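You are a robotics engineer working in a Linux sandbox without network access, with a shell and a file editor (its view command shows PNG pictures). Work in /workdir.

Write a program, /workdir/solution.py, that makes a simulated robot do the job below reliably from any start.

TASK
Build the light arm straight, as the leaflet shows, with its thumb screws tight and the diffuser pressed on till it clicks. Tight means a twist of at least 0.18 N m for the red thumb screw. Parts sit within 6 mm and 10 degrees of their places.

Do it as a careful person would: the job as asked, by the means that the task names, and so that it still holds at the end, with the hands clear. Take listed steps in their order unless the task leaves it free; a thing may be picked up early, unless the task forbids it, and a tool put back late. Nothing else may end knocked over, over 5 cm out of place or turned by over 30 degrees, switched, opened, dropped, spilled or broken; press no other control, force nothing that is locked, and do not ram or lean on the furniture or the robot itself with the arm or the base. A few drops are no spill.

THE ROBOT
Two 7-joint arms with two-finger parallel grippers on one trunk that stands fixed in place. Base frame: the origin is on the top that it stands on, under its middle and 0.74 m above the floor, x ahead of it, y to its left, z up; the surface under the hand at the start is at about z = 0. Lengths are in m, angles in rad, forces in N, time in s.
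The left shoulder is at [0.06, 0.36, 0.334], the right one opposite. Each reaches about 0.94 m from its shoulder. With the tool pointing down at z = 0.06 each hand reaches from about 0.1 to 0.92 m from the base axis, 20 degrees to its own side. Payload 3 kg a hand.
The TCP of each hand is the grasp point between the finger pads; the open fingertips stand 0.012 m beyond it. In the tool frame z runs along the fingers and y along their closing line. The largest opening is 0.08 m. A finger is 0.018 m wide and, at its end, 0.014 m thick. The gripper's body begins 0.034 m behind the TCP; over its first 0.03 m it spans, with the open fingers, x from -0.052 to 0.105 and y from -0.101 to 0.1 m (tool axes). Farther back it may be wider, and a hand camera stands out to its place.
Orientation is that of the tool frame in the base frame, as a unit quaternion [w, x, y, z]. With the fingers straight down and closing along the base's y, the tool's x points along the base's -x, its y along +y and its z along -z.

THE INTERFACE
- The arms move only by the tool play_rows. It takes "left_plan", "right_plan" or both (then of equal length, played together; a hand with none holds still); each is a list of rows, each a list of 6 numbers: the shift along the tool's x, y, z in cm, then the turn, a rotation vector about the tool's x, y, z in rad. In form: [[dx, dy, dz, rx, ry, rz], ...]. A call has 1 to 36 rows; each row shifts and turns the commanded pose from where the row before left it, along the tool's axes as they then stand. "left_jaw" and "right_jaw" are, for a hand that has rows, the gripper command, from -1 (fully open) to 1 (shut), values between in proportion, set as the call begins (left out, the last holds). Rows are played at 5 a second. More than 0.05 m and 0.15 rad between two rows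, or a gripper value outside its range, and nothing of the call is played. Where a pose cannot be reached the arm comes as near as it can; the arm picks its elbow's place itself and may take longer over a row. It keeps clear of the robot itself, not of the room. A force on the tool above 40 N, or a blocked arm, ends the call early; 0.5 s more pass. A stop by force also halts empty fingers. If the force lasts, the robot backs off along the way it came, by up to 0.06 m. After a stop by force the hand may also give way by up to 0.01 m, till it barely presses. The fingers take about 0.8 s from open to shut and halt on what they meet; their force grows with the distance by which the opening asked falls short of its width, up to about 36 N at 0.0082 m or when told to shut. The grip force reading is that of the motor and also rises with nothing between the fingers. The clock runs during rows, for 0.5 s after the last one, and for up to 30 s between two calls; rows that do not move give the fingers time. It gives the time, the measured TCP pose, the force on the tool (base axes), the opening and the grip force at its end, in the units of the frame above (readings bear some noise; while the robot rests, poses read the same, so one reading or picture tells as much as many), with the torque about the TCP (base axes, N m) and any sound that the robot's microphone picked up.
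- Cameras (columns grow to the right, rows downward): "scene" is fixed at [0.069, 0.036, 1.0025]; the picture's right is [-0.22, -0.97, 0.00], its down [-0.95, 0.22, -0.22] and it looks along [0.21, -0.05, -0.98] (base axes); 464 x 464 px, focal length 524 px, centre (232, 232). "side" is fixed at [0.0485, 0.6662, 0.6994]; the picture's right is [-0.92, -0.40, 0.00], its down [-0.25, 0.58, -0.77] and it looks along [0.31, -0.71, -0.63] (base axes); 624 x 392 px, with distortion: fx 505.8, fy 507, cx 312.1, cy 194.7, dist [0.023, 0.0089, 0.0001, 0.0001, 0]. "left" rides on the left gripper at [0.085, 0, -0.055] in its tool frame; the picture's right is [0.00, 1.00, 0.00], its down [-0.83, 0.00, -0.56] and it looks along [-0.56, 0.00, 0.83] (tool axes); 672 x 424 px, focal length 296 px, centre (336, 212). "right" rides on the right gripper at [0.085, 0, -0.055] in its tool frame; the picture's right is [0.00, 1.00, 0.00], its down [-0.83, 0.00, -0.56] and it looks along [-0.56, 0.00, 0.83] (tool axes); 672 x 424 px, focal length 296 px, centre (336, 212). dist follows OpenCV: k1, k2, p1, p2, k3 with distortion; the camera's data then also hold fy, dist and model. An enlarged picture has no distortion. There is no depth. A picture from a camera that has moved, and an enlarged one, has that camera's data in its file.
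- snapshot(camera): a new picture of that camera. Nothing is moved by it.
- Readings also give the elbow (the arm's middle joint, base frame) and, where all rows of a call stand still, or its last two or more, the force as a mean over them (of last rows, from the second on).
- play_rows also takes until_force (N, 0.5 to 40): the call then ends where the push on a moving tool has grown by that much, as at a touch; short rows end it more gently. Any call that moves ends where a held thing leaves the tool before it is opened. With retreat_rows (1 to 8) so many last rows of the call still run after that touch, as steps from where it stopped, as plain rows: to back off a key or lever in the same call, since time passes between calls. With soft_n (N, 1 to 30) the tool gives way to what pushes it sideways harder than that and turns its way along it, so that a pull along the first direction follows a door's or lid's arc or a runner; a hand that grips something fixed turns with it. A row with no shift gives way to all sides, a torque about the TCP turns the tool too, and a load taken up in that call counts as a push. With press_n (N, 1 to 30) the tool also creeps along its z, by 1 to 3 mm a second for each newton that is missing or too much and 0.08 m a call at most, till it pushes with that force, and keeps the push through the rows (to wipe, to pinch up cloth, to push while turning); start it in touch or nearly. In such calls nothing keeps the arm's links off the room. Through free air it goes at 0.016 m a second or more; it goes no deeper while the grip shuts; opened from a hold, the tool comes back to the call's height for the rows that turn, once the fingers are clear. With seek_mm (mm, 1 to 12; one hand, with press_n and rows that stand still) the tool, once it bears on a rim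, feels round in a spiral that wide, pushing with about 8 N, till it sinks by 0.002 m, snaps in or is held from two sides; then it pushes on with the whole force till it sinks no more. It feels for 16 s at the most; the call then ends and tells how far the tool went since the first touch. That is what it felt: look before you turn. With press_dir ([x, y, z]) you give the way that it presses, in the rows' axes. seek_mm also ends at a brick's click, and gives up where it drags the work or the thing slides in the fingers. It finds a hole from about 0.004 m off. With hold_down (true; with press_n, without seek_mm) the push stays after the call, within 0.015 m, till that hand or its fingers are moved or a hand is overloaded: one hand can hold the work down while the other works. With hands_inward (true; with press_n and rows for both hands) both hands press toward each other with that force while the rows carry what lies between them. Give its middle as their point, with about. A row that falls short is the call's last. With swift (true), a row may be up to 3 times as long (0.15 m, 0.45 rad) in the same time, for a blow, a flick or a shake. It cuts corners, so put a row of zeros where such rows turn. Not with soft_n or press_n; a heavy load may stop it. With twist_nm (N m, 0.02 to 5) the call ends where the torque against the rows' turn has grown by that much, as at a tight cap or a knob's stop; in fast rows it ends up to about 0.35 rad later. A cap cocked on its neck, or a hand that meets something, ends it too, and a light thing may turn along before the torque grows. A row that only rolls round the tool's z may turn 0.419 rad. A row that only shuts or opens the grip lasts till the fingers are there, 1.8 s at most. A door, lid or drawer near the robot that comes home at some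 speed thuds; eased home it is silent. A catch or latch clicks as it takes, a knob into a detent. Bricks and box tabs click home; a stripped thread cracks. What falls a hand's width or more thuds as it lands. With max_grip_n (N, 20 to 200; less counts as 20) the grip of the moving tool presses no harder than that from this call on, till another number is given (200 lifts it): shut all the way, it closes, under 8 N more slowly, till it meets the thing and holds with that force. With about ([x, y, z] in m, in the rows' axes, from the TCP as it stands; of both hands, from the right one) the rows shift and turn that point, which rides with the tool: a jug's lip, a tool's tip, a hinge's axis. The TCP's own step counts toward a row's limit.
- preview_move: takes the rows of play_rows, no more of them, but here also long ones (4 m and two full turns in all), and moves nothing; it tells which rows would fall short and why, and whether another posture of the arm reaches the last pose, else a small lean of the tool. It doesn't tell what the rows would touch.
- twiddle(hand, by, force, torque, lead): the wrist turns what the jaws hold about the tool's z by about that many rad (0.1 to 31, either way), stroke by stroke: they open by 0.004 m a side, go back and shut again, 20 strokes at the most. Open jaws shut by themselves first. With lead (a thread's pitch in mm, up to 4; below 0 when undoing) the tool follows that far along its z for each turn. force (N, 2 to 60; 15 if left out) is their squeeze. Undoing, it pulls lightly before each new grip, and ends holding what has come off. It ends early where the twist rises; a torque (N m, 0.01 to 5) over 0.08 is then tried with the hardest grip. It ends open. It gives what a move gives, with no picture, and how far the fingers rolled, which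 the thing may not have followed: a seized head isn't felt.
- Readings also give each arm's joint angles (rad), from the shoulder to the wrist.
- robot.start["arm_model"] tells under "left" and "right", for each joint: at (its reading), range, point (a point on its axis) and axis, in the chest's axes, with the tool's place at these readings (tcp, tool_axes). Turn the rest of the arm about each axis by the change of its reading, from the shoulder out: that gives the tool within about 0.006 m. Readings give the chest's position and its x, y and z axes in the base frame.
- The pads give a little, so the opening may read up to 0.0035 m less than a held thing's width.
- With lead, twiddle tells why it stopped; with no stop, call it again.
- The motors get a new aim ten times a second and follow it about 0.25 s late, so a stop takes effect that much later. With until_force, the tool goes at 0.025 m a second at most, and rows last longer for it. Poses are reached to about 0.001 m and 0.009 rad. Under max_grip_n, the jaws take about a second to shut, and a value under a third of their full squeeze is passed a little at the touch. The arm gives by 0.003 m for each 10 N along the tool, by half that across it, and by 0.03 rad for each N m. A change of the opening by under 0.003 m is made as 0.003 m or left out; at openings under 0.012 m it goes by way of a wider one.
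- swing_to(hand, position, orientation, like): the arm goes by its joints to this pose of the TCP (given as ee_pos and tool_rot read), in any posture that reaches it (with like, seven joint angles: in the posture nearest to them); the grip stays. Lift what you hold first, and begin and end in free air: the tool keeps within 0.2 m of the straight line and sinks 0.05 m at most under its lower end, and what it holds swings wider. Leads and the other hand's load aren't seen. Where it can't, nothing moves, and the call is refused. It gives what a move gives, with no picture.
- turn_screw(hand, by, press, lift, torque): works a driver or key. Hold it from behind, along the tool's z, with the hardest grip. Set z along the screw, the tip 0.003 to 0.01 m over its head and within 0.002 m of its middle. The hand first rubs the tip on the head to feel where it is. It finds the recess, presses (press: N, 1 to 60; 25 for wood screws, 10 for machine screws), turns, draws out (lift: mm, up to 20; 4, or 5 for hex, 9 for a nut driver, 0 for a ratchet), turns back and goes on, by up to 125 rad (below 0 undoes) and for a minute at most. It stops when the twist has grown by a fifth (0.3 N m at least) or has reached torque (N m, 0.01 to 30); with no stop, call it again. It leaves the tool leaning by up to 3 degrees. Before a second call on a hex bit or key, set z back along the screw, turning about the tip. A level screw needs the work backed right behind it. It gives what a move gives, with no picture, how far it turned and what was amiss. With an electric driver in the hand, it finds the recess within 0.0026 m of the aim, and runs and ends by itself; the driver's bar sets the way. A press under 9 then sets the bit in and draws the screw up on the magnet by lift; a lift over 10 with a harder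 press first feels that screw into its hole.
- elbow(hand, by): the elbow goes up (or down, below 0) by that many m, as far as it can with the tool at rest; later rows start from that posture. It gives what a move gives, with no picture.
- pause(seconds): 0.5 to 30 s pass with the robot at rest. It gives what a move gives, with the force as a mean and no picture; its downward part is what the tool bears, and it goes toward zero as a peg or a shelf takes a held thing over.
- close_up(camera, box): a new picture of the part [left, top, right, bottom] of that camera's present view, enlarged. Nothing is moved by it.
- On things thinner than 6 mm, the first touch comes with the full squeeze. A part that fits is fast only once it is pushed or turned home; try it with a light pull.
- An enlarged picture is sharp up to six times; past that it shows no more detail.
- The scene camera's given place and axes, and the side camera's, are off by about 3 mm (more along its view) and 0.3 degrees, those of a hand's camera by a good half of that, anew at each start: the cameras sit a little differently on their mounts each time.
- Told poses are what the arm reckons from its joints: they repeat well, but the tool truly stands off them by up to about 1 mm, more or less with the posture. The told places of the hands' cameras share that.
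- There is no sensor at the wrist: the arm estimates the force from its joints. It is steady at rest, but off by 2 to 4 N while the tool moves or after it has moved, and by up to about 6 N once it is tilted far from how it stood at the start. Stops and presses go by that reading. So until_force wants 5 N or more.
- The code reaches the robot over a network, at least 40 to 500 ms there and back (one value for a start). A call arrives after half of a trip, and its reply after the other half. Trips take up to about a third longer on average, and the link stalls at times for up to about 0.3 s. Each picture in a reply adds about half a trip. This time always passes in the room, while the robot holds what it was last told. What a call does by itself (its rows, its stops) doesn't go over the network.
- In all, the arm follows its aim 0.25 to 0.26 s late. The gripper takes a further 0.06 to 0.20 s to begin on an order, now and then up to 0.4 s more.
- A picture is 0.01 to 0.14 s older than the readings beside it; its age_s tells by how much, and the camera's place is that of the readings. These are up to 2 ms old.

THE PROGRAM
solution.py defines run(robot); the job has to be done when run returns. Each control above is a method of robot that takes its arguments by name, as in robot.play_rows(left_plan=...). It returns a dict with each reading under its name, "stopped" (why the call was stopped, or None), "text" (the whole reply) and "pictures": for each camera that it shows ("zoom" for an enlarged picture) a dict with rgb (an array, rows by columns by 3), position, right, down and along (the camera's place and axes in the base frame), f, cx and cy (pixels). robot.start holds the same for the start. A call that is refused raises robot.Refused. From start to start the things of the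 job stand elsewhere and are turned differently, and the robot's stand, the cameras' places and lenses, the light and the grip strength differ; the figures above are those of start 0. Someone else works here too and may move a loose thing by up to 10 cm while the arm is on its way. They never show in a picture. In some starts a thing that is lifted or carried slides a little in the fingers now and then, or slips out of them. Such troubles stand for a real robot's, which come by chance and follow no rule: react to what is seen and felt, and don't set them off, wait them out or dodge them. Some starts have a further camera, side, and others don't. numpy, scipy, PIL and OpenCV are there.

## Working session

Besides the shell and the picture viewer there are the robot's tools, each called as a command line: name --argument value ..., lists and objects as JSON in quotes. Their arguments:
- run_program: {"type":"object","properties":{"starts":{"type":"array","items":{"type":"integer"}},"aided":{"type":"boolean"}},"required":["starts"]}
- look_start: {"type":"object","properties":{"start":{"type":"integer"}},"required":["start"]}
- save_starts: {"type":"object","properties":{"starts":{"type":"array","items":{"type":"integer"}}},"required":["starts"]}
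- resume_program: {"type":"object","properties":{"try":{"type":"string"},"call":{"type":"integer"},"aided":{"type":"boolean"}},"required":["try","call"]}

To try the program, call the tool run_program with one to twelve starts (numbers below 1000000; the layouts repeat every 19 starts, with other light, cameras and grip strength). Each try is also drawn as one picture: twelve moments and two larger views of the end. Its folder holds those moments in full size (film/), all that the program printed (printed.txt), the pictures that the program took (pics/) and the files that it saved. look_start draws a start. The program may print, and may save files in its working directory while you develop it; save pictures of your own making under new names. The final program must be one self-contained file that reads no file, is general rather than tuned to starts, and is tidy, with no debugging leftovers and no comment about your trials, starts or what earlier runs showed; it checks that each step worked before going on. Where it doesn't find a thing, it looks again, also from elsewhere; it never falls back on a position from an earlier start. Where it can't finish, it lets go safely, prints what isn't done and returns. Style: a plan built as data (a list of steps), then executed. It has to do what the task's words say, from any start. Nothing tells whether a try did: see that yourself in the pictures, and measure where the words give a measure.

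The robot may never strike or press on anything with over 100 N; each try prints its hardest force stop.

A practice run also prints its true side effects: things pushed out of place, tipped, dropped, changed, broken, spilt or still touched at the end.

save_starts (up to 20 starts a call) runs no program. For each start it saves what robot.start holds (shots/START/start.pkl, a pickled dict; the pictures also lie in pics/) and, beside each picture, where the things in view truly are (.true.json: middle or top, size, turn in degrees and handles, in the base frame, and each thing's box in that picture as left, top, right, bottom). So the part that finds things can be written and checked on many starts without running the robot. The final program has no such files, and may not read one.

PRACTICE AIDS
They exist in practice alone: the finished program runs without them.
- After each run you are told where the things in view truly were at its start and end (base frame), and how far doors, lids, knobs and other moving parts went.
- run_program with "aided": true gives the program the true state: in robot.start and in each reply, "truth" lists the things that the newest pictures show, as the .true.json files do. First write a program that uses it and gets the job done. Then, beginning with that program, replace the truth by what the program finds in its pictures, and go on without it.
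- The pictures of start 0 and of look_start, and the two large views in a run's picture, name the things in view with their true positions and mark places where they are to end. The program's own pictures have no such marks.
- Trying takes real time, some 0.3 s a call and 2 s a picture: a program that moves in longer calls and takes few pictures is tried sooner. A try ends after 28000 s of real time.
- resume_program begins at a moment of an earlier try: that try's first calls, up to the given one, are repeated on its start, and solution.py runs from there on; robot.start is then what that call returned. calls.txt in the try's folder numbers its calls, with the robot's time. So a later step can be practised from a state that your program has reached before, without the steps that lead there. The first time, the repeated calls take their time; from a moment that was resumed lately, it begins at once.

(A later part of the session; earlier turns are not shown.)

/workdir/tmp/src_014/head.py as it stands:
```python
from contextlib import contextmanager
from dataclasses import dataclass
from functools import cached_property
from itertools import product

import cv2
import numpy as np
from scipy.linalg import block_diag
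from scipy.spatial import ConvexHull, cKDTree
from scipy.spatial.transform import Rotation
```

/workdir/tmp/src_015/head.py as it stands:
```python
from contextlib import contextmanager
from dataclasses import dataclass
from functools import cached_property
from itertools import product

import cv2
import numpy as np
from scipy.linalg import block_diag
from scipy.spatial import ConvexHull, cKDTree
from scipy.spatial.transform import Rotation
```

```bash
cd /workdir && cat src/head.py src/kin.py src/shapes.py
```

```text
from contextlib import contextmanager
from copy import copy
from dataclasses import dataclass
from functools import cached_property
from itertools import product

import cv2
import numpy as np
from scipy.linalg import block_diag
from scipy.spatial import ConvexHull, cKDTree
from scipy.spatial.transform import Rotation

# ---------------------------------------------------------------- geometry
HANDS = ("left", "right")
UP = np.array([0.0, 0.0, 1.0])


def unit(v):
    v = np.asarray(v, float)
    return v / np.maximum(np.linalg.norm(v, axis=-1, keepdims=True), 1e-12)


def rot(v):
    return Rotation.from_rotvec(v).as_matrix()


def rotvec(R):
    return Rotation.from_matrix(R).as_rotvec()


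def pose(p=(0, 0, 0), R=np.eye(3)):
    T = np.eye(4)
    T[:3, :3], T[:3, 3] = R, p
    return T


def turn(x=0.0, y=0.0, z=0.0):
    return pose(R=rot([x, y, z]))


def inv(T):
    return pose(-T[:3, :3].T @ T[:3, 3], T[:3, :3].T)


def apply(T, P):
    return np.asarray(P, float) @ T[:3, :3].T + T[:3, 3]


def moved(T, d):
    return pose(d) @ T


def yaw_of(T):
    return np.arctan2(T[1, 0], T[0, 0])


def wrap(a):
    return (a + np.pi) % (2 * np.pi) - np.pi


def gap(A, B):
    """Distance and angle between two poses."""
    return np.linalg.norm(A[:3, 3] - B[:3, 3]), np.linalg.norm(rotvec(A[:3, :3].T @ B[:3, :3]))


def within(difference, distance, angle):
    return difference[0] < distance and difference[1] < angle


def frame(p, z, x):
    """The pose at p with this z axis and its x axis as near to x as can be."""
    z = unit(z)
    x = unit(np.asarray(x, float) - np.dot(x, z) * z)
    return pose(p, np.column_stack([x, np.cross(z, x), z]))


def tool_down(p, heading):
    """Fingers straight down, the hand's camera looking along this heading."""
    return frame(p, -UP, [-np.cos(heading), -np.sin(heading), 0])


# ---------------------------------------------------------------- kinematics
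# The left arm is the mirror image of the right one.
DH_A = (0, 0, 0, 0.0825, -0.0825, 0, 0.088)
DH_D = (0.333, 0, 0.316, 0, 0.384, 0, 0)
DH_TWIST = np.pi / 2 * np.array([0, -1, 1, 1, -1, 1, 1])
JOINT_SIGN = np.array([1, 1, 1, -1, 1, -1, 1])
JOINT_ZERO = np.array([0, 0, 0, 0, 0, np.pi, np.pi / 4])
JOINT_LOW = np.array([-2.862, -1.727, -2.862, 0.105, -2.862, -0.575, -3.647])
JOINT_HIGH = np.array([2.862, 1.727, 2.862, 3.036, 2.862, 3.124, 2.076])
ARM_BASE = pose([0.06, -0.36, 0.001])
FLANGE = pose([0, 0, 0.207]) @ turn(z=3 * np.pi / 4)
MIRROR = np.diag([1.0, -1.0, 1.0, 1.0])


def joint_frame(i, angle):
    c, s = np.cos(angle), np.sin(angle)
    ca, sa = np.cos(DH_TWIST[i]), np.sin(DH_TWIST[i])
    T = np.zeros((len(angle), 4, 4))
    T[:, 0, 0], T[:, 0, 1], T[:, 0, 3] = c, -s, DH_A[i]
    T[:, 1, 0], T[:, 1, 1], T[:, 1, 2], T[:, 1, 3] = s * ca, c * ca, -sa, -sa * DH_D[i]
    T[:, 2, 0], T[:, 2, 1], T[:, 2, 2], T[:, 2, 3] = s * sa, c * sa, ca, ca * DH_D[i]
    T[:, 3, 3] = 1
    return T


def link_frames(hand, q):
    """Frames of the base, the seven links and the tool for each row of q."""
    angle = np.atleast_2d(q) * JOINT_SIGN + JOINT_ZERO
    frames = [np.broadcast_to(ARM_BASE, (len(angle), 4, 4))]
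    for i in range(7):
        frames.append(frames[-1] @ joint_frame(i, angle[:, i]))
    frames = np.stack(frames + [frames[-1] @ FLANGE], 1)
    if hand == "left":
        frames = MIRROR @ frames
        frames[:, 8] = frames[:, 8] @ MIRROR
    return frames


def tool_at(hand, q):
    return link_frames(hand, q)[0, 8]


def postures(hand, T, last_joint=None):
    """All joint vectors (elbow bent the usual way) that put the tool at T."""
    if hand == "left":
        T = MIRROR @ T @ MIRROR
    if last_joint is None:
        last_joint = np.arange(JOINT_LOW[6], JOINT_HIGH[6], 0.03)
    a7 = np.tile(last_joint + JOINT_ZERO[6], 2)
    branch = np.repeat([1.0, -1.0], len(last_joint))
    F6 = inv(ARM_BASE) @ T @ inv(FLANGE) @ np.linalg.inv(joint_frame(6, a7))
    to_shoulder = np.einsum("nji,nj->ni", F6[:, :3, :3], [0, 0, DH_D[0]] - F6[:, :3, 3])
    upper, fore = np.hypot(DH_D[2], DH_A[3]), np.hypot(DH_D[4], DH_A[3])
    with np.errstate(invalid="ignore"):
        inner = np.arccos((upper ** 2 + fore ** 2 - (to_shoulder ** 2).sum(1)) / (2 * upper * fore))
        a4 = inner + np.arctan2(DH_D[2], DH_A[3]) + np.arctan2(DH_D[4], DH_A[3]) - 2 * np.pi
        across = DH_A[3] * (1 - np.cos(a4)) - DH_D[2] * np.sin(a4)
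        along = DH_A[3] * np.sin(a4) - DH_D[2] * np.cos(a4) - DH_D[4]
        x, y, z = to_shoulder.T
        a6 = np.arctan2(x, y) + branch * np.arccos(along / np.hypot(x, y))
    a5 = np.arctan2(z / across, (x * np.cos(a6) - y * np.sin(a6)) / across)
    ok = np.isfinite(a6)
    F6, a4, a5, a6, a7 = F6[ok], a4[ok], a5[ok], a6[ok], a7[ok]
    lower = joint_frame(3, a4) @ joint_frame(4, a5) @ joint_frame(5, a6)
    R3 = F6[:, :3, :3] @ lower[:, :3, :3].transpose(0, 2, 1)
    found = []
    for s in (1, -1):
        a1 = np.arctan2(s * R3[:, 1, 2], s * R3[:, 0, 2])
        a2 = s * np.arccos(np.clip(R3[:, 2, 2], -1, 1))
        a3 = np.arctan2(s * R3[:, 2, 1], -s * R3[:, 2, 0])
        found.append((np.column_stack([a1, a2, a3, a4, a5, a6, a7]) - JOINT_ZERO) * JOINT_SIGN)
    middle = (JOINT_LOW + JOINT_HIGH) / 2
    q = middle + wrap(np.vstack(found) - middle)
    return q[((q > JOINT_LOW) & (q < JOINT_HIGH)).all(1)]


# ---------------------------------------------------------------- shapes (given in mm)
MM = 0.001
COMPASS = unit(np.mgrid[-1:2, -1:2, -1:2].reshape(3, -1).T)


class Solid:
    """A convex piece of something."""

    def __init__(self, corners):
        self.corners = np.asarray(corners, float)

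    @cached_property
    def hull(self):
        return ConvexHull(self.corners)

    @cached_property
    def planes(self):
        return np.unique(self.hull.equations.round(6), axis=0)

    @cached_property
    def points(self):
        return skin([self], 5 * MM)

    def distance(self, P):
        return (P @ self.planes[:, :3].T + self.planes[:, 3]).max(-1)

    def hides(self, eye, P, margin=0.0):
        """Whether the piece, grown by the margin, lies between the eye and each of the points."""
        height = self.planes[:, :3] @ eye + self.planes[:, 3] - margin
        slope = (P - eye) @ self.planes[:, :3].T
        t = -height / np.where(np.abs(slope) < 1e-12, 1e-12, slope)
        enter = np.where(slope < 0, t, 0).max(1)
        return enter < np.minimum(np.where(slope >= 0, t, 1).min(1), 0.998)


def skin(solids, step):
    """Points about a step apart all over the surface of these pieces."""
    points = []
    for solid in solids:
        for triangle in solid.corners[solid.hull.simplices]:
            n = int(np.linalg.norm(triangle - triangle[[1, 2, 0]], axis=1).max() / step * 2) + 1
            a, b = np.triu_indices(n + 1)
            points.append(np.column_stack([a, b - a, n - b]) / n @ triangle)
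    points = np.vstack(points)
    points = points[np.argsort(-np.linalg.norm(points - points.mean(0), axis=1))]
    return points[np.unique(np.round(points / step), axis=0, return_index=True)[1]]


def lathe(profile, x=0.0, y=0.0, sides=32):
    """A round piece from (radius, height) pairs."""
    a = np.arange(sides) * 2 * np.pi / sides
    return Solid([[(x + r * np.cos(t)) * MM, (y + r * np.sin(t)) * MM, z * MM] for r, z in profile for t in a])


def disc(r, z0, z1, bevel, x=0.0, y=0.0, sides=32):
    return lathe([(r - bevel, z0), (r, z0 + bevel), (r, z1 - bevel), (r - bevel, z1)], x, y, sides)


def block(xs, ys, zs, radius=0.0):
    """A box with rounded edges."""
    ways = unit([[0, 0, 1], [0, 1, 0], [1, 0, 0], [0, 1, 1], [1, 0, 1], [1, 1, 0], [1, 1, 1]])
    corners = [np.array([sorted(xs)[i], sorted(ys)[j], sorted(zs)[k]])
               + (2 * np.array([i, j, k]) - 1) * radius * (way - 1)
               for i in (0, 1) for j in (0, 1) for k in (0, 1) for way in ways]
    return Solid(np.unique(corners, axis=0) * MM)


def prongs(x, toward, levels):
    """Round hinge prongs at x, whose necks run 9.5 mm toward the part's body."""
    return [piece for z0, z1 in levels for piece in (
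        disc(8, z0, z1, 0.8, x), block((x + 3 * toward, x + 9.5 * toward), (-6.6, 6.6), (z0, z1), 0.4))]


def knob_quarter(way):
    """Two opposite lobes of a thumb screw's knob."""
    return Solid([np.array([s * r * np.cos(a), s * r * np.sin(a), z]) * MM
                  for s in (1, -1) for a in way + np.linspace(-1, 1, 7) * np.pi / 8
                  for bevel, z in ((0.45, 0), (0, -0.45), (0, -10.9), (0.45, -11.35))
                  for r in [12.3 + 0.65 * np.cos(8 * a) - bevel]])


PLUG_LEVELS = ((7.4, 10.3), (14.1, 17.5))
FORK_LEVELS = ((0, 7.0), (10.7, 13.9))


class Kind:
    """A sort of thing: its pieces by colour, the axes that can point up when it lies, and its hinge holes."""

    def __init__(self, name, layers, ups=(UP,), plug=None, fork=None):
        self.name, self.layers, self.ups, self.plug, self.fork = name, layers, unit(ups), plug, fork
        self.solids = [piece for pieces in layers.values() for piece in pieces]
        self.corners = np.vstack([piece.corners for piece in self.solids])
        self.middle = (self.corners.min(0) + self.corners.max(0)) / 2
        self.radius = np.linalg.norm(self.corners - self.middle, axis=1).max()

    @cached_property
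    def points(self):
        return skin(self.solids, 2.5 * MM)

    @cached_property
    def extremes(self):
        return self.corners[np.unique((self.corners @ COMPASS.T).argmax(0))]

    def lying(self, up, yaw, place):
        """Its pose with that axis up and its middle over a place on the ground."""
        T = turn(z=yaw) @ inv(frame([0, 0, 0], up, [0, 1, 0] if abs(up[0]) > 0.5 else [1, 0, 0]))
        middle = apply(T, self.middle)
        return moved(T, place - np.array([middle[0], middle[1], (self.corners @ up).min()]))


@dataclass(eq=False)
class Thing:
    kind: Kind
    T: np.ndarray
    inspected: bool = False

    @property
    def middle(self):
        return apply(self.T, self.kind.middle)

    @property
    def points(self):
        return apply(self.T, self.kind.points)

    @property
    def solids(self):
        return [(piece, self.T) for piece in self.kind.solids]

    def distance(self, P):
        P = apply(inv(self.T), P)
        return np.min([piece.distance(P) for piece in self.kind.solids], axis=0)

    def hole(self, x):
        """The pose of the upper mouth of the joint at its plug or fork."""
        return self.T @ pose([x, 0, JOINT_HEIGHT])


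def arm_kind(name, colour, half):
    pieces = [block((9 - half, half - 9), (-7.7, 7.7), (0, 17.5), 1.0)]
    pieces += prongs(-half, 1, PLUG_LEVELS) + prongs(half, -1, FORK_LEVELS)
    return Kind(name, {colour: pieces}, (UP, (0, 1, 0), (0, -1, 0), -UP), -half * MM, half * MM)


# Arms: origin under the middle, x toward the fork with the nut. Lamp: under its middle, x away from its prongs.
# Grip: under its hinge hole, x along the finished light arm. Screw: on top of its knob, z up when it stands.
BLUE = arm_kind("long blue arm", "blue", 40)
GOLD = arm_kind("short gold arm", "gold", 26)
LAMP = Kind("video lamp", {
    "dark": [lathe([(21.8, 0), (23, 1.2), (23, 14)]), lathe([(20, 14), (20, 18.8), (18.8, 20)]),
             block((-28, -20), (-7.7, 7.7), (0, 14), 0.5), block((-31, -25.5), (-7.7, 7.7), (0, 17.5), 1.0)]
    + prongs(-40, 1, PLUG_LEVELS),
    "white": [lathe([(17.5, 19.9), (17.5, 20.1)])]}, (UP, -UP), plug=-40 * MM)
SCREW = Kind("red thumb screw", {
    "red": [knob_quarter(k * np.pi / 4) for k in range(4)] + [lathe([(4.3, -11.3), (5, -25), (5, -28)], sides=24)],
    None: [lathe([(2.5, -28), (2.5, -43), (1.3, -45)], sides=12)]}, ((1, 0, 0), (0.95, 0, 0.31), -UP, UP))
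DIFFUSER = Kind("white diffuser", {
    "white": [lathe([(24, 0), (24, 10.3), (22.6, 12.3), (21, 13.8), (14, 15.5), (0.1, 16.3)], sides=48)]}, (UP, -UP))
CRADLE = [piece for s in (1, -1) for piece in (
    block((-27, -8), (16.5 * s, 22.7 * s), (0, 7), 0.6), block((-8.5, -3.1), (6.7 * s, 22.7 * s), (0, 7), 0.6),
    block((-114, -96.6), (16.5 * s, 22.7 * s), (0, 7), 0.6), block((-120.5, -113.5), (6.7 * s, 22.7 * s), (0, 7), 0.6))]
GRIP = Kind("hand grip", {"dark": [block((-113, -9), (-16, 16), (0, 21.4), 4.0)] + prongs(0, -1, FORK_LEVELS) + CRADLE},
            fork=0.0)
HOLDER = Kind("screw holder", {"white": [block((81.5, 205.5), (50, 86), (0, 22))]})
BOARD = Kind("board", {"grey": [block((-206.5, 333.5), (-140, 100), (-8, 0))]})
BOARD_TOP = 8 * MM
# The leaflet: origin at the middle of its lower edge, x away from the robot.
LEAFLET = Kind("leaflet", {"grey": [Solid([[x * MM, y * MM, z * MM] for y in (-210, 210)
                                           for x, z in ((0, 2), (3, 0), (139, 265), (142, 263))])]})
KNOB, SCREW_LENGTH, JOINT_HEIGHT = 12 * MM, 45 * MM, 17.5 * MM

HAND_BODY = [Solid([[x * MM, y * s * MM, z * MM] for s in (1, -1) for x, y, z in (
                (-15, 100, -34), (15, 100, -34), (-20, 103, -42), (20, 103, -42), (-22, 102, -108), (22, 102, -108))]),
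             block((-52, -20), (-20, 20), (-86, -45)), lathe([(46, -94), (46, -160)], sides=12),
             Solid(block((-14, 14), (-15, 15), (-28, 1)).corners @ rot([0, -0.597, 0]).T + [0.085, 0, -0.055]),
             block((20, 85), (-7, 7), (-104, -66))]


def finger(s):
    """Pad and shank of one finger, with the pad's face at y = 0."""
    pad = [(x * t, y, z) for t in (1, -1) for y in (0, 14.2) for x, z in ((8.8, -6.6), (8.8, 8.5), (6, 12))]
    shank = [(x * t, y, z) for t in (1, -1) for x, y, z in (
        (8.8, 7, -6), (8.8, 16, -6), (10.5, 26, -22), (10.5, 26, -34), (10.5, 10, -34), (10.5, 10, -22))]
    return [Solid(np.array(corners) * [MM, s * MM, MM]) for corners in (pad, shank)]


FINGERS = {s: finger(s) for s in (1, -1)}
FINGER_POINTS = {s: skin(FINGERS[s], 3 * MM) for s in (1, -1)}
BODY_POINTS = skin(HAND_BODY, 8 * MM)


def pads(opening):
    """The hand's two dark pads, behind what hides them and their uneven inner faces."""
    covers, dark = [], []
    for s in (1, -1):
        y = opening / MM / 2
        covers += [block((-11, 11), (s * (y - 2), s * (y + 2)), (-8, 13)), block((-10, 10), (s * (y + 7.5), s * (y + 16)), (-14, -6))]
        dark.append(Solid([[x * MM, s * (y + side) * MM, z * MM] for side in (0, 9.5)
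                           for x, z in ((8.8, -5.45), (8.8, 9.67), (6, 11.7), (-8.8, 9.5), (-8.8, -5.45))]))
    return Kind("pads", {None: covers, "dark": dark})


def hand_solids(T, opening):
    """The hand as (piece, pose) pairs, fingers first."""
    return ([(piece, T @ pose([0, s * opening / 2, 0])) for s in (1, -1) for piece in FINGERS[s]]
            + [(piece, T) for piece in HAND_BODY])


def hand_points(T, opening):
    return apply(T, np.vstack([FINGER_POINTS[s] + [0, s * opening / 2, 0] for s in (1, -1)] + [BODY_POINTS]))


def hand_distance(T, opening, P):
    """How near the hand at T comes to these points (0.03 m at most)."""
    P = apply(inv(T), P)
    P = P[(np.abs(P - [0.025, 0, -0.07]) < [0.11, 0.135, 0.115]).all(1)]
    if not len(P):
        return 0.03
    return min(0.03, *(piece.distance(P - at[:3, 3]).min() for piece, at in hand_solids(np.eye(4), opening)))


# Balls that cover the arm: link (8 is the tool), radius, first and last centre, number.
BALL_ROWS = (
    (0, 78, (-75, 0, 50), (0, 0, 60), 2), (0, 62, (0, 0, 130), (0, 0, 130), 1),
    (1, 60, (0, 0, -150), (0, -45, -70), 2), (1, 58, (0, -72, 0), (0, 0, 0), 2),
    (2, 58, (0, 0, 72), (0, 0, 72), 1), (2, 60, (0, -70, 45), (0, -190, 0), 3),
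    (3, 60, (0, 0, -80), (82, 55, 0), 3), (4, 58, (0, 0, 55), (-82, 85, 0), 3),
    (5, 60, (0, 0, -225), (0, 35, -180), 2), (5, 42, (0, 70, -135), (0, 85, -50), 3),
    (5, 52, (0, 76, 0), (0, 76, 0), 1), (6, 54, (0, 0, 5), (44, 0, 0), 2),
    (6, 50, (88, 45, 0), (88, -25, 0), 3), (7, 50, (0, 0, 80), (0, 0, 80), 1),
    (7, 30, (42, 42, 83), (58, 58, 85), 2),
    (8, 30, (0, -80, -58), (0, 80, -58), 5), (8, 30, (0, -80, -88), (0, 80, -88), 5),
    (8, 28, (-35, 0, -65), (-35, 0, -65), 1), (8, 24, (92, 0, -66), (55, 0, -85), 2),
    (8, 22, (0, -45, -22), (0, 45, -22), 4), (8, 16, (0, -42, 0), (0, 42, 0), 5))
BALL_LINK = np.array([row[0] for row in BALL_ROWS for _ in range(row[4])])
BALL_RADIUS = np.array([row[1] for row in BALL_ROWS for _ in range(row[4])]) * MM
BALL_CENTRE = np.vstack([np.linspace(*row[2:]) for row in BALL_ROWS]) * MM


def balls(frames):
    own = frames[:, BALL_LINK]
    return np.einsum("nbij,bj->nbi", own[..., :3, :3], BALL_CENTRE) + own[..., :3, 3]


def box_distance(P, low, high):
    out = np.maximum(np.asarray(low) - P, P - high)
    return np.linalg.norm(np.maximum(out, 0), axis=-1) + np.minimum(out.max(-1), 0)


BALLS = {radius: Solid(radius * 1.1 * COMPASS) for radius in BALL_RADIUS}


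def link_solids(hand, q):
    """The arm without its hand as (piece, pose) pairs."""
    return [(BALLS[radius], pose(centre)) for link, radius, centre
            in zip(BALL_LINK, BALL_RADIUS, balls(link_frames(hand, q))[0]) if link < 8]
```

```bash
cd /workdir && cat src/arms.py src/world.py
```

```text
# ---------------------------------------------------------------- moving
OTHER = {"left": "right", "right": "left"}
PARKED = {"left": tool_down([0.42, 0.39, 0.33], 0), "right": tool_down([0.42, -0.38, 0.33], 0)}
CLUTTER_TOP = 0.06
LEAFLET_TOP = 0.27
EASY_LOW = np.array([-2.7, -1.6, -1.35, 0.25, -2.3, -0.15, -3.5])
EASY_HIGH = np.array([2.7, 1.6, 1.35, 2.92, 2.3, 3.0, 1.93])


class Trouble(Exception):
    """Something did not go as planned."""


class Undone(Trouble):
    """What the step before had put in place is no longer so."""


def easy(Q, roll):
    """The postures that are clear of the joints' ends, with the elbow up, the wrist not flipped and room to roll."""
    slack = roll * np.eye(7)[6]
    return Q[((Q > EASY_LOW + slack) & (Q < EASY_HIGH - slack)).all(1) & (Q[:, 5] > np.abs(Q[:, 4]) - 1.3)]


def discomfort(Q):
    """What speaks against each posture: joints near their ends, the elbow and wrist far off the arm's plane."""
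    slack = np.minimum(Q - JOINT_LOW, JOINT_HIGH - Q)
    return (0.08 / slack).sum(-1) + Q ** 2 @ [0.2, 0, 0.6, 0, 0.25, 0, 0] + 2 * np.maximum(0.2 - Q[..., 5], 0)


class Arms:
    """Moves the arms clear of the room and of each other, and keeps track of them and of what they hold."""

    def __init__(self, robot, world):
        self.robot, self.world = robot, world
        self.reading, self.heard = dict(robot.start), ""
        self.aim = {hand: self.tool(hand) for hand in HANDS}
        self.held, self.hold = dict.fromkeys(HANDS), dict.fromkeys(HANDS)
        self.refused = {hand: [] for hand in HANDS}
        self.parked = {hand: min(postures(hand, PARKED[hand]), key=discomfort) for hand in HANDS}
        self.dice, self.restlessness = np.random.default_rng(0), 0.0

    def start_afresh(self):
        self.restlessness, self.refused = 0.0, {hand: [] for hand in HANDS}

    def whim(self):
        """A random cost, so that a step that has failed is tried in another way."""
        return self.restlessness * self.dice.random()

    def tool(self, hand):
        w, x, y, z = self.reading[hand + "_tool_rot"]
        return pose(self.reading[hand + "_ee_pos"], Rotation.from_quat([x, y, z, w]).as_matrix())

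    def joints(self, hand):
        return np.array(self.reading[hand + "_joint angles"])

    def opening(self, hand):
        return self.reading[hand + "_gripper_width"]

    def solids(self, camera):
        """What this camera can see of the arms, as (piece, pose) pairs: of its own hand, only the fingers."""
        return [pair for hand in HANDS for pair in link_solids(hand, self.joints(hand))
                + hand_solids(self.tool(hand), self.opening(hand))[:4 if hand == camera else None]]

    def call(self, control, **arguments):
        reply = getattr(self.robot, control)(**arguments)
        self.reading.update(reply)
        self.heard = " ".join(line for line in reply["text"].splitlines() if line.startswith("heard"))
        for hand in HANDS:
            if thing := self.held[hand]:
                thing.T = self.tool(hand) @ self.hold[hand]
                if self.opening(hand) < 3 * MM:
                    self.take(hand, None)
                    self.aim = {side: self.tool(side) for side in HANDS}
                    self.world.loose.remove(thing)
                    raise Trouble(f"the {thing.kind.name} slipped out of the {hand} hand")
        return reply

    def take(self, hand, thing):
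        """Notes that the hand holds this thing where it now is, or nothing."""
        self.held[hand] = thing
        self.hold[hand] = inv(self.tool(hand)) @ thing.T if thing else None

    def note_hold(self, thing):
        for hand in HANDS:
            if self.held[hand] is thing:
                self.take(hand, thing)

    def clearance(self, hand, Q, other, with_hand=True):
        """For each posture, the least distance to the room, to the arm itself and to the other arm."""
        frames = link_frames(hand, Q)
        centres = balls(frames)
        chosen = (BALL_LINK >= 3) & (with_hand | (BALL_LINK < 8))
        C, R = centres[:, chosen], BALL_RADIUS[chosen]
        if with_hand and self.held[hand]:
            load = apply(self.hold[hand], self.held[hand].kind.extremes)
            load = np.einsum("nij,bj->nbi", frames[:, 8, :3, :3], load) + frames[:, None, 8, :3, 3]
            C, R = np.concatenate([C, load], 1), np.concatenate([R, np.zeros(load.shape[1])])
        gaps = [box_distance(C, (-0.25, -0.08, 0), (0.03, 0.08, 1.4)), box_distance(C, (-0.06, -0.06, 0), (0.1, 0.06, 0.1)),
                box_distance(C, (-1, 0.66, 0), (2, 2, 1.0))]
        if self.world.leaflet:
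            far, right = self.world.room
            gaps += [C[..., 2] - CLUTTER_TOP + 0.012, self.world.leaflet.distance(C), far - C[..., 0], C[..., 1] - right,
                     box_distance(C, (far - 0.25, -2, 0.73), (2, 2, 2))]
        else:
            gaps += [box_distance(C, (0.42, -1, 0), (2, 1, LEAFLET_TOP)), C[..., 2] - CLUTTER_TOP, C[..., 1] + 0.54,
                     box_distance(C, (0.44, -2, 0.73), (2, 2, 2))]
        least = (np.min(gaps, axis=0) - R).min(1)
        theirs = balls(link_frames(OTHER[hand], other))[0]
        apart = np.linalg.norm(C[:, :, None] - theirs, axis=-1) - R[:, None] - BALL_RADIUS
        outer, inner = BALL_LINK >= 6, BALL_LINK <= 2
        own = (np.linalg.norm(centres[:, outer, None] - centres[:, None, inner], axis=-1)
               - BALL_RADIUS[outer, None] - BALL_RADIUS[inner] - 0.02)
        return np.min([least, apart.min((1, 2)), own.min((1, 2))], axis=0)

    def postures(self, hand, poses, other=None, alone=False, roll=0.0):
        """Good postures for a hover pose and for close poses that the tool goes on to, and their cost; or None.

        The other arm is taken to stand as given, else to be parked (alone), else to stay where it is.
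        """
        if other is None:
            other = self.parked[OTHER[hand]] if alone else self.joints(OTHER[hand])
        options = [easy(postures(hand, T), roll) for T in poses]
        if not all(len(Q) for Q in options):
            return None
        chains = [options[-1]]
        for Q in options[-2::-1]:
            chains.insert(0, Q[cKDTree(Q).query(chains[0])[1]])
        chains = np.stack(chains, 1)
        cost = discomfort(chains).mean(1)
        good = np.abs(np.diff(chains, axis=1)).max((1, 2), initial=0) < 0.9
        for q in self.refused[hand]:
            good &= np.abs(chains - q).max(2).min(1) > 0.2
        order = cost + 0.1 * np.linalg.norm(chains[:, 0] - self.joints(hand), axis=1)
        for _ in range(12):
            if not good.any():
                break
            best = np.where(good, order, np.inf).argmin()
            chain = chains[best]
            if (self.clearance(hand, chain[:1], other)[0] > 0.006
                    and self.clearance(hand, chain, other, with_hand=False).min() > 0.012):
                return chain, cost[best]
            good &= np.abs(chains[:, -1] - chain[-1]).max(1) > 0.25
        return None

    def passable(self, hand, a, b, ends):
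        """Whether a swing from posture a to b stays clear. Near the ends of the whole way it may come as close as they do."""
        Q = np.linspace(a, b, int(np.abs(b - a).max() / 0.04) + 3)
        P = link_frames(hand, Q)[:, 8, :3, 3]
        along = unit(P[-1] - P[0])
        astray = np.linalg.norm(P - P[0] - np.clip((P - P[0]) @ along, 0, np.linalg.norm(P[-1] - P[0]))[:, None] * along, axis=1)
        if astray.max() > 0.15 or P[:, 2].min() < min(P[0, 2], P[-1, 2]) - 0.035:
            return False
        needed = np.min([np.minimum(0.025, room - 0.003 + 0.04 * np.linalg.norm(Q - q, axis=1)) for q, room in ends], axis=0)
        other = self.joints(OTHER[hand])
        return all((self.clearance(hand, Q[k::4], other) > needed[k::4]).all() for k in (2, 0, 1, 3)[:len(Q)] if k < len(Q))

    def path(self, hand, goal, detour):
        """Postures through which the arm can swing to the goal, about a detour off the direct way; or None."""
        start = self.joints(hand)
        ends = [(q, self.clearance(hand, q[None], self.joints(OTHER[hand]))[0]) for q in (start, goal)]
        if not detour and self.passable(hand, start, goal, ends):
            return [goal]
        branches = [[[start]], [[goal]]]
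        for attempt in range(400):
            via = start + (goal - start) * self.dice.uniform(0.2, 0.8)
            via = np.clip(via + self.dice.normal(0, 0.06 + detour + 0.003 * attempt, 7), EASY_LOW, EASY_HIGH)
            via[5] = max(via[5], 0.2, abs(via[4]) - 1.2)
            if self.clearance(hand, via[None], self.joints(OTHER[hand]))[0] < 0.025:
                continue
            links = []
            for ways in branches:
                nearest = sorted(ways, key=lambda way: np.linalg.norm(way[-1] - via) + len(way))[:3]
                links.append(next((way for way in nearest if self.passable(hand, way[-1], via, ends)), None))
                if links[-1]:
                    ways.append(links[-1] + [via])
            if all(links):
                return links[0][1:] + [via] + links[1][::-1]
        return None

    def swing_once(self, hand, q, T):
        """Has the robot swing the arm to posture q, which has the tool at T. False if it refuses."""
        x, y, z, w = Rotation.from_matrix(T[:3, :3]).as_quat().tolist()
        try:
            reply = self.call("swing_to", hand=hand, position=T[:3, 3].tolist(), orientation=[w, x, y, z], like=q.tolist())
        except self.robot.Refused:
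            return False
        self.aim[hand] = self.tool(hand) if reply["stopped"] else T
        if reply["stopped"]:
            raise Trouble(f"the {hand} arm was stopped: {reply['stopped']}")
        return True

    def swing(self, hand, q, T):
        """Takes the arm through free air to posture q, which has the tool at T. False if there is no way."""
        for detour in (0, 0.05, 0.25):
            way = self.path(hand, q, detour)
            if way is None:
                return False
            if all(self.swing_once(hand, via, tool_at(hand, via)) for via in way[:-1]) and self.swing_once(hand, q, T):
                return True
        return False

    def go(self, hand, poses, roll=0.0):
        """Takes the tool to the first pose, in a posture from which it can go on to the others. False if it can't."""
        for _ in range(3):
            found = self.postures(hand, poses, roll=roll)
            if found is None:
                return False
            first = found[0][0], poses[0]
            if self.swing(hand, *first) or self.swing(hand, self.parked[hand], PARKED[hand]) and self.swing(hand, *first):
                rows = rows_through(poses, 0.03)
                if not rows or "every row is in reach" in self.robot.preview_move(**{hand + "_plan": rows})["text"]:
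                    return True
            self.refused[hand].append(found[0][-1])
        return False

    def line(self, hand, T, step=0.025, via=(), **options):
        """Moves the tool straight to T. True if something stopped it on the way."""
        reply = self.call("play_rows", **{hand + "_plan": rows_through([self.aim[hand], *via, T], step)}, **options)
        short = bool(reply["stopped"]) or gap(self.tool(hand), T)[0] > 0.008
        self.aim[hand] = self.tool(hand) if short else T
        return short

    def shift(self, hand, by, step=0.025, **options):
        return self.line(hand, moved(self.aim[hand], by), step, **options)

    def settle(self, hand, T, away=None, slack=0.45 * MM):
        """Comes to T anew till the tool reads T. The arm passes over small steps, so each try starts a little way off."""
        aim, away = T, -T[:3, 2] if away is None else away
        for _ in range(4):
            if within(gap(self.tool(hand), T), slack, 20 * slack):
                return
            if self.line(hand, aim, via=[moved(aim, 2.5 * MM * away)]):
                raise Trouble(f"the {hand} hand met something")
            aim = moved(aim, (T - self.tool(hand))[:3, 3] / 2)

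    def jaws(self, hand, opening, **options):
        command = float(np.clip(1 - opening / 0.04, -1, 1))
        return self.call("play_rows", **{hand + "_plan": [[0.0] * 6], hand + "_jaw": command}, **options)

    def park(self, hand):
        if gap(self.tool(hand), PARKED[hand])[0] > 0.01 and not self.go(hand, [PARKED[hand]]):
            raise Trouble(f"the {hand} arm finds no way to its parking place")

    def use(self, hand):
        self.park(OTHER[hand])


def rows_between(A, B, step):
    distance, angle = gap(A, B)
    count = int(np.clip(np.ceil(max(distance / step, angle / 0.1)), 1, 36))
    swivel = rotvec(A[:3, :3].T @ B[:3, :3]) / count
    stride = A[:3, :3].T @ (B[:3, 3] - A[:3, 3]) / count
    return [[*(100 * rot(-k * swivel) @ stride).tolist(), *swivel.tolist()] for k in range(count)]


def rows_through(poses, step):
    return [row for a, b in zip(poses, poses[1:]) for row in rows_between(a, b, step)]


# ---------------------------------------------------------------- what is where
PARTS = {SCREW: 3, BLUE: 1, GOLD: 1, LAMP: 1, DIFFUSER: 1}
SURE = 0.6
MOUNTS = Kind("robot's mounts", {None: [block((-60, 95), (-55, 55), (0, 95))]
                                 + [block((-95, 140), (s * 265, s * 455), (0, 25)) for s in (1, -1)]})
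HOLDER_SEATS = [pose([x * MM, 68 * MM, 50.5 * MM]) for x in (99.5, 143.5, 187.5)]


class World:
    def __init__(self):
        self.board = self.holder = self.leaflet = None
        self.mounts = Thing(MOUNTS, np.eye(4))
        self.built, self.loose, self.wanted = [], [], dict(PARTS)

    def set_board(self, T):
        self.board, self.holder = Thing(BOARD, T), Thing(HOLDER, T)

    @property
    def room(self):
        """The far wall's x and the right wall's y."""
        return self.board.middle[:2] + [0.40, -0.62]

    def things(self, without=()):
        return [thing for thing in [self.holder] + self.built + self.loose if thing not in without]

    def missing(self, kind):
        return self.wanted[kind] - sum(thing.kind is kind for thing in self.loose)

    def mount(self, thing):
        self.loose.remove(thing)
        self.built.append(thing)
        self.wanted[thing.kind] -= 1

    def unmount(self):
        self.loose.append(self.built.pop())
        self.wanted[self.loose[-1].kind] += 1

    def weld(self):
        """From now on the last link and its tight screw count as one thing."""
        link, screw = self.built[-2:]
        knob = [Solid(apply(inv(link.T) @ screw.T, piece.corners)) for piece in SCREW.layers["red"]]
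        kind = Kind(link.kind.name, {"red": knob, **link.kind.layers}, plug=link.kind.plug, fork=link.kind.fork)
        self.built[-2:] = [Thing(kind, link.T)]

    def solids(self, without=()):
        return [pair for thing in self.things(without) + [self.leaflet, self.mounts] for pair in thing.solids]

    def inside_board(self, P):
        """How far within the board's edge these points are."""
        low, high = BOARD.corners.min(0), BOARD.corners.max(0)
        return -box_distance(apply(inv(self.board.T), P)[..., :2], low[:2], high[:2])

    def ground(self, P, margin=0.0):
        return np.where(self.inside_board(P) > -margin, BOARD_TOP, 0.0)

    def altitude(self, P):
        """How high a thing with these points floats above the ground. At the board's edge, either level will do."""
        return np.clip(0, *((P[:, 2] - self.ground(P, margin)).min() for margin in (2.5 * MM, -2.5 * MM)))

    def on_table(self, P):
        return (P[..., 0] > 0.02) & (P[..., 0] < self.room[0]) & (P[..., 1] > self.room[1]) & (P[..., 1] < 0.55)

    def maps(self, view, hiders):
        """The evidence for loose things in a view."""
        ground = view.on_level(np.stack(np.mgrid[:view.shape[0], :view.shape[1]][::-1], -1), BOARD_TOP)
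        grow = int(np.clip(2 * MM / view.pixel(view.on_level(view.centre, 0)), 1, 12))
        known = self.on_table(ground) & ~view.mask([pair for pair in hiders if pair[0] not in HOLDER.solids], grow)
        holder = view.mask(self.holder.solids, grow)
        maps = evidence(view, known & ~holder, self.inside_board(ground) > 0)
        maps["red"] += known * holder * np.clip(likeness("red", view.rgb) / 0.2, 0, 1)
        return maps

    def rested(self, view, kind, T, hiders):
        """Fits a thing once more, now with the knowledge that it lies on the ground."""
        up = max(kind.ups, key=lambda axis: axis @ T[2, :3])
        inside = self.inside_board(apply(T, kind.points))
        flat = kind is not SCREW and up @ T[2, :3] > 0.993 and not inside.min() < 2 * MM < inside.max() + 4 * MM
        middle = apply(T, kind.middle)
        prior = pose(middle, rot(np.cross(T[:3, :3] @ up, UP)) if flat else np.eye(3)) @ pose(-middle) @ T
        ray = middle - view.eye
        prior = moved(prior, -ray / ray[2] * self.altitude(apply(prior, kind.points)))
        tilt = 0.004 if flat else 0.1
        return fit(view, kind, prior, hiders, 2 * MM, (5 * MM, 5 * MM, 1 * MM), (tilt, tilt, 0.2))

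    def propped(self, P):
        """Whether a thing with these points lies off the ground, on the holder or on what has been built."""
        return any(thing.distance(P).min() < 2 * MM for thing in [self.holder] + self.built) and bool(self.altitude(P) > 4 * MM)

    def plausibility(self, kind, T):
        """Near 1 for a pose in which a thing rests on the ground or in the holder; the usual ways up come first."""
        P = apply(T, kind.points)
        if kind is SCREW and T[2, 2] > 0.9 and self.holder.distance(P).min() < -5 * MM:
            return 1 / (1 + ((T - self.holder.T @ HOLDER_SEATS[0])[2, 3] / (8 * MM)) ** 2)
        usual = 1.0 if (T[2, 2] > 0.8) != (kind is SCREW) else 0.92
        return usual * (0.85 if self.propped(P) else 1 / (1 + (self.altitude(P) / (8 * MM)) ** 2))

    def identify(self, view, maps, kind, uv, hiders, known=()):
        """The best pose for a thing of this kind near a pixel, and how well it agrees with the picture."""
        place = view.on_level(uv, BOARD_TOP + 10 * MM)
        place[2] = self.ground(place)
        guesses = []
        for up in kind.ups:
            round_ = kind in (SCREW, DIFFUSER) and abs(up[2]) > 0.9
            tried = [match(view, maps, kind, kind.lying(up, yaw, place), kind.radius)
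                     for yaw in np.arange(1 if round_ else 24) * np.pi / 12]
            best = int(np.argmax([total for total, _, _ in tried]))
            guesses += [tried[best]] + ([tried[best - 12]] if kind.fork else [])
        fits, most = [], max(total for total, _, _ in guesses)
        for T in [T for total, _, T in guesses if total > 0.6 * most] + list(known):
            T, share = best_fit(view, kind, [T], hiders, 5 * MM, (8 * MM, 8 * MM, 4 * MM), (0.2,) * 3)
            fits += [self.rested(view, kind, T, hiders)] + [(T, share)] * self.propped(apply(T, kind.points))
        for seat in HOLDER_SEATS if kind is SCREW else ():
            T = self.holder.T @ seat
            if np.linalg.norm(view.project(T[:3, 3]) - uv) * view.pixel(T[:3, 3]) < 0.025:
                fits.append(best_fit(view, kind, [T], hiders, 4 * MM, (2 * MM, 2 * MM, 1 * MM), (0.02, 0.02, 1)))
        sums = [match(view, maps, kind, T, 0) for T, _ in fits]
        most = max([1e-9] + [total for total, _, _ in sums])
        rated = [((share + total / most) / 2 * np.clip(filled / 0.4, 0, 1) * np.clip(share / 0.4, 0, 1)
                  * self.plausibility(kind, T), T) for (T, share), (total, filled, _) in zip(fits, sums)]
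        return max(rated, key=lambda pair: pair[0], default=(0.0, None))

    def search(self, view, hiders):
        """Adds those of the missing things that lie well within the view to the loose ones."""
        maps = self.maps(view, hiders)
        for kind in PARTS:
            passed = 0
            while self.missing(kind) and passed < 3 and len(candidates := spots(view, maps, kind, passed + 1)) > passed:
                score, T = self.identify(view, maps, kind, candidates[passed], hiders)
                if score < SURE or not view.shows(view.project(apply(T, kind.extremes)), 3).all():
                    passed += 1
                    continue
                self.loose.append(Thing(kind, T))
                hiders = hiders + self.loose[-1].solids
                covered = view.mask(self.loose[-1].solids, 2)
                for image in maps.values():
                    image[covered] = 0
```

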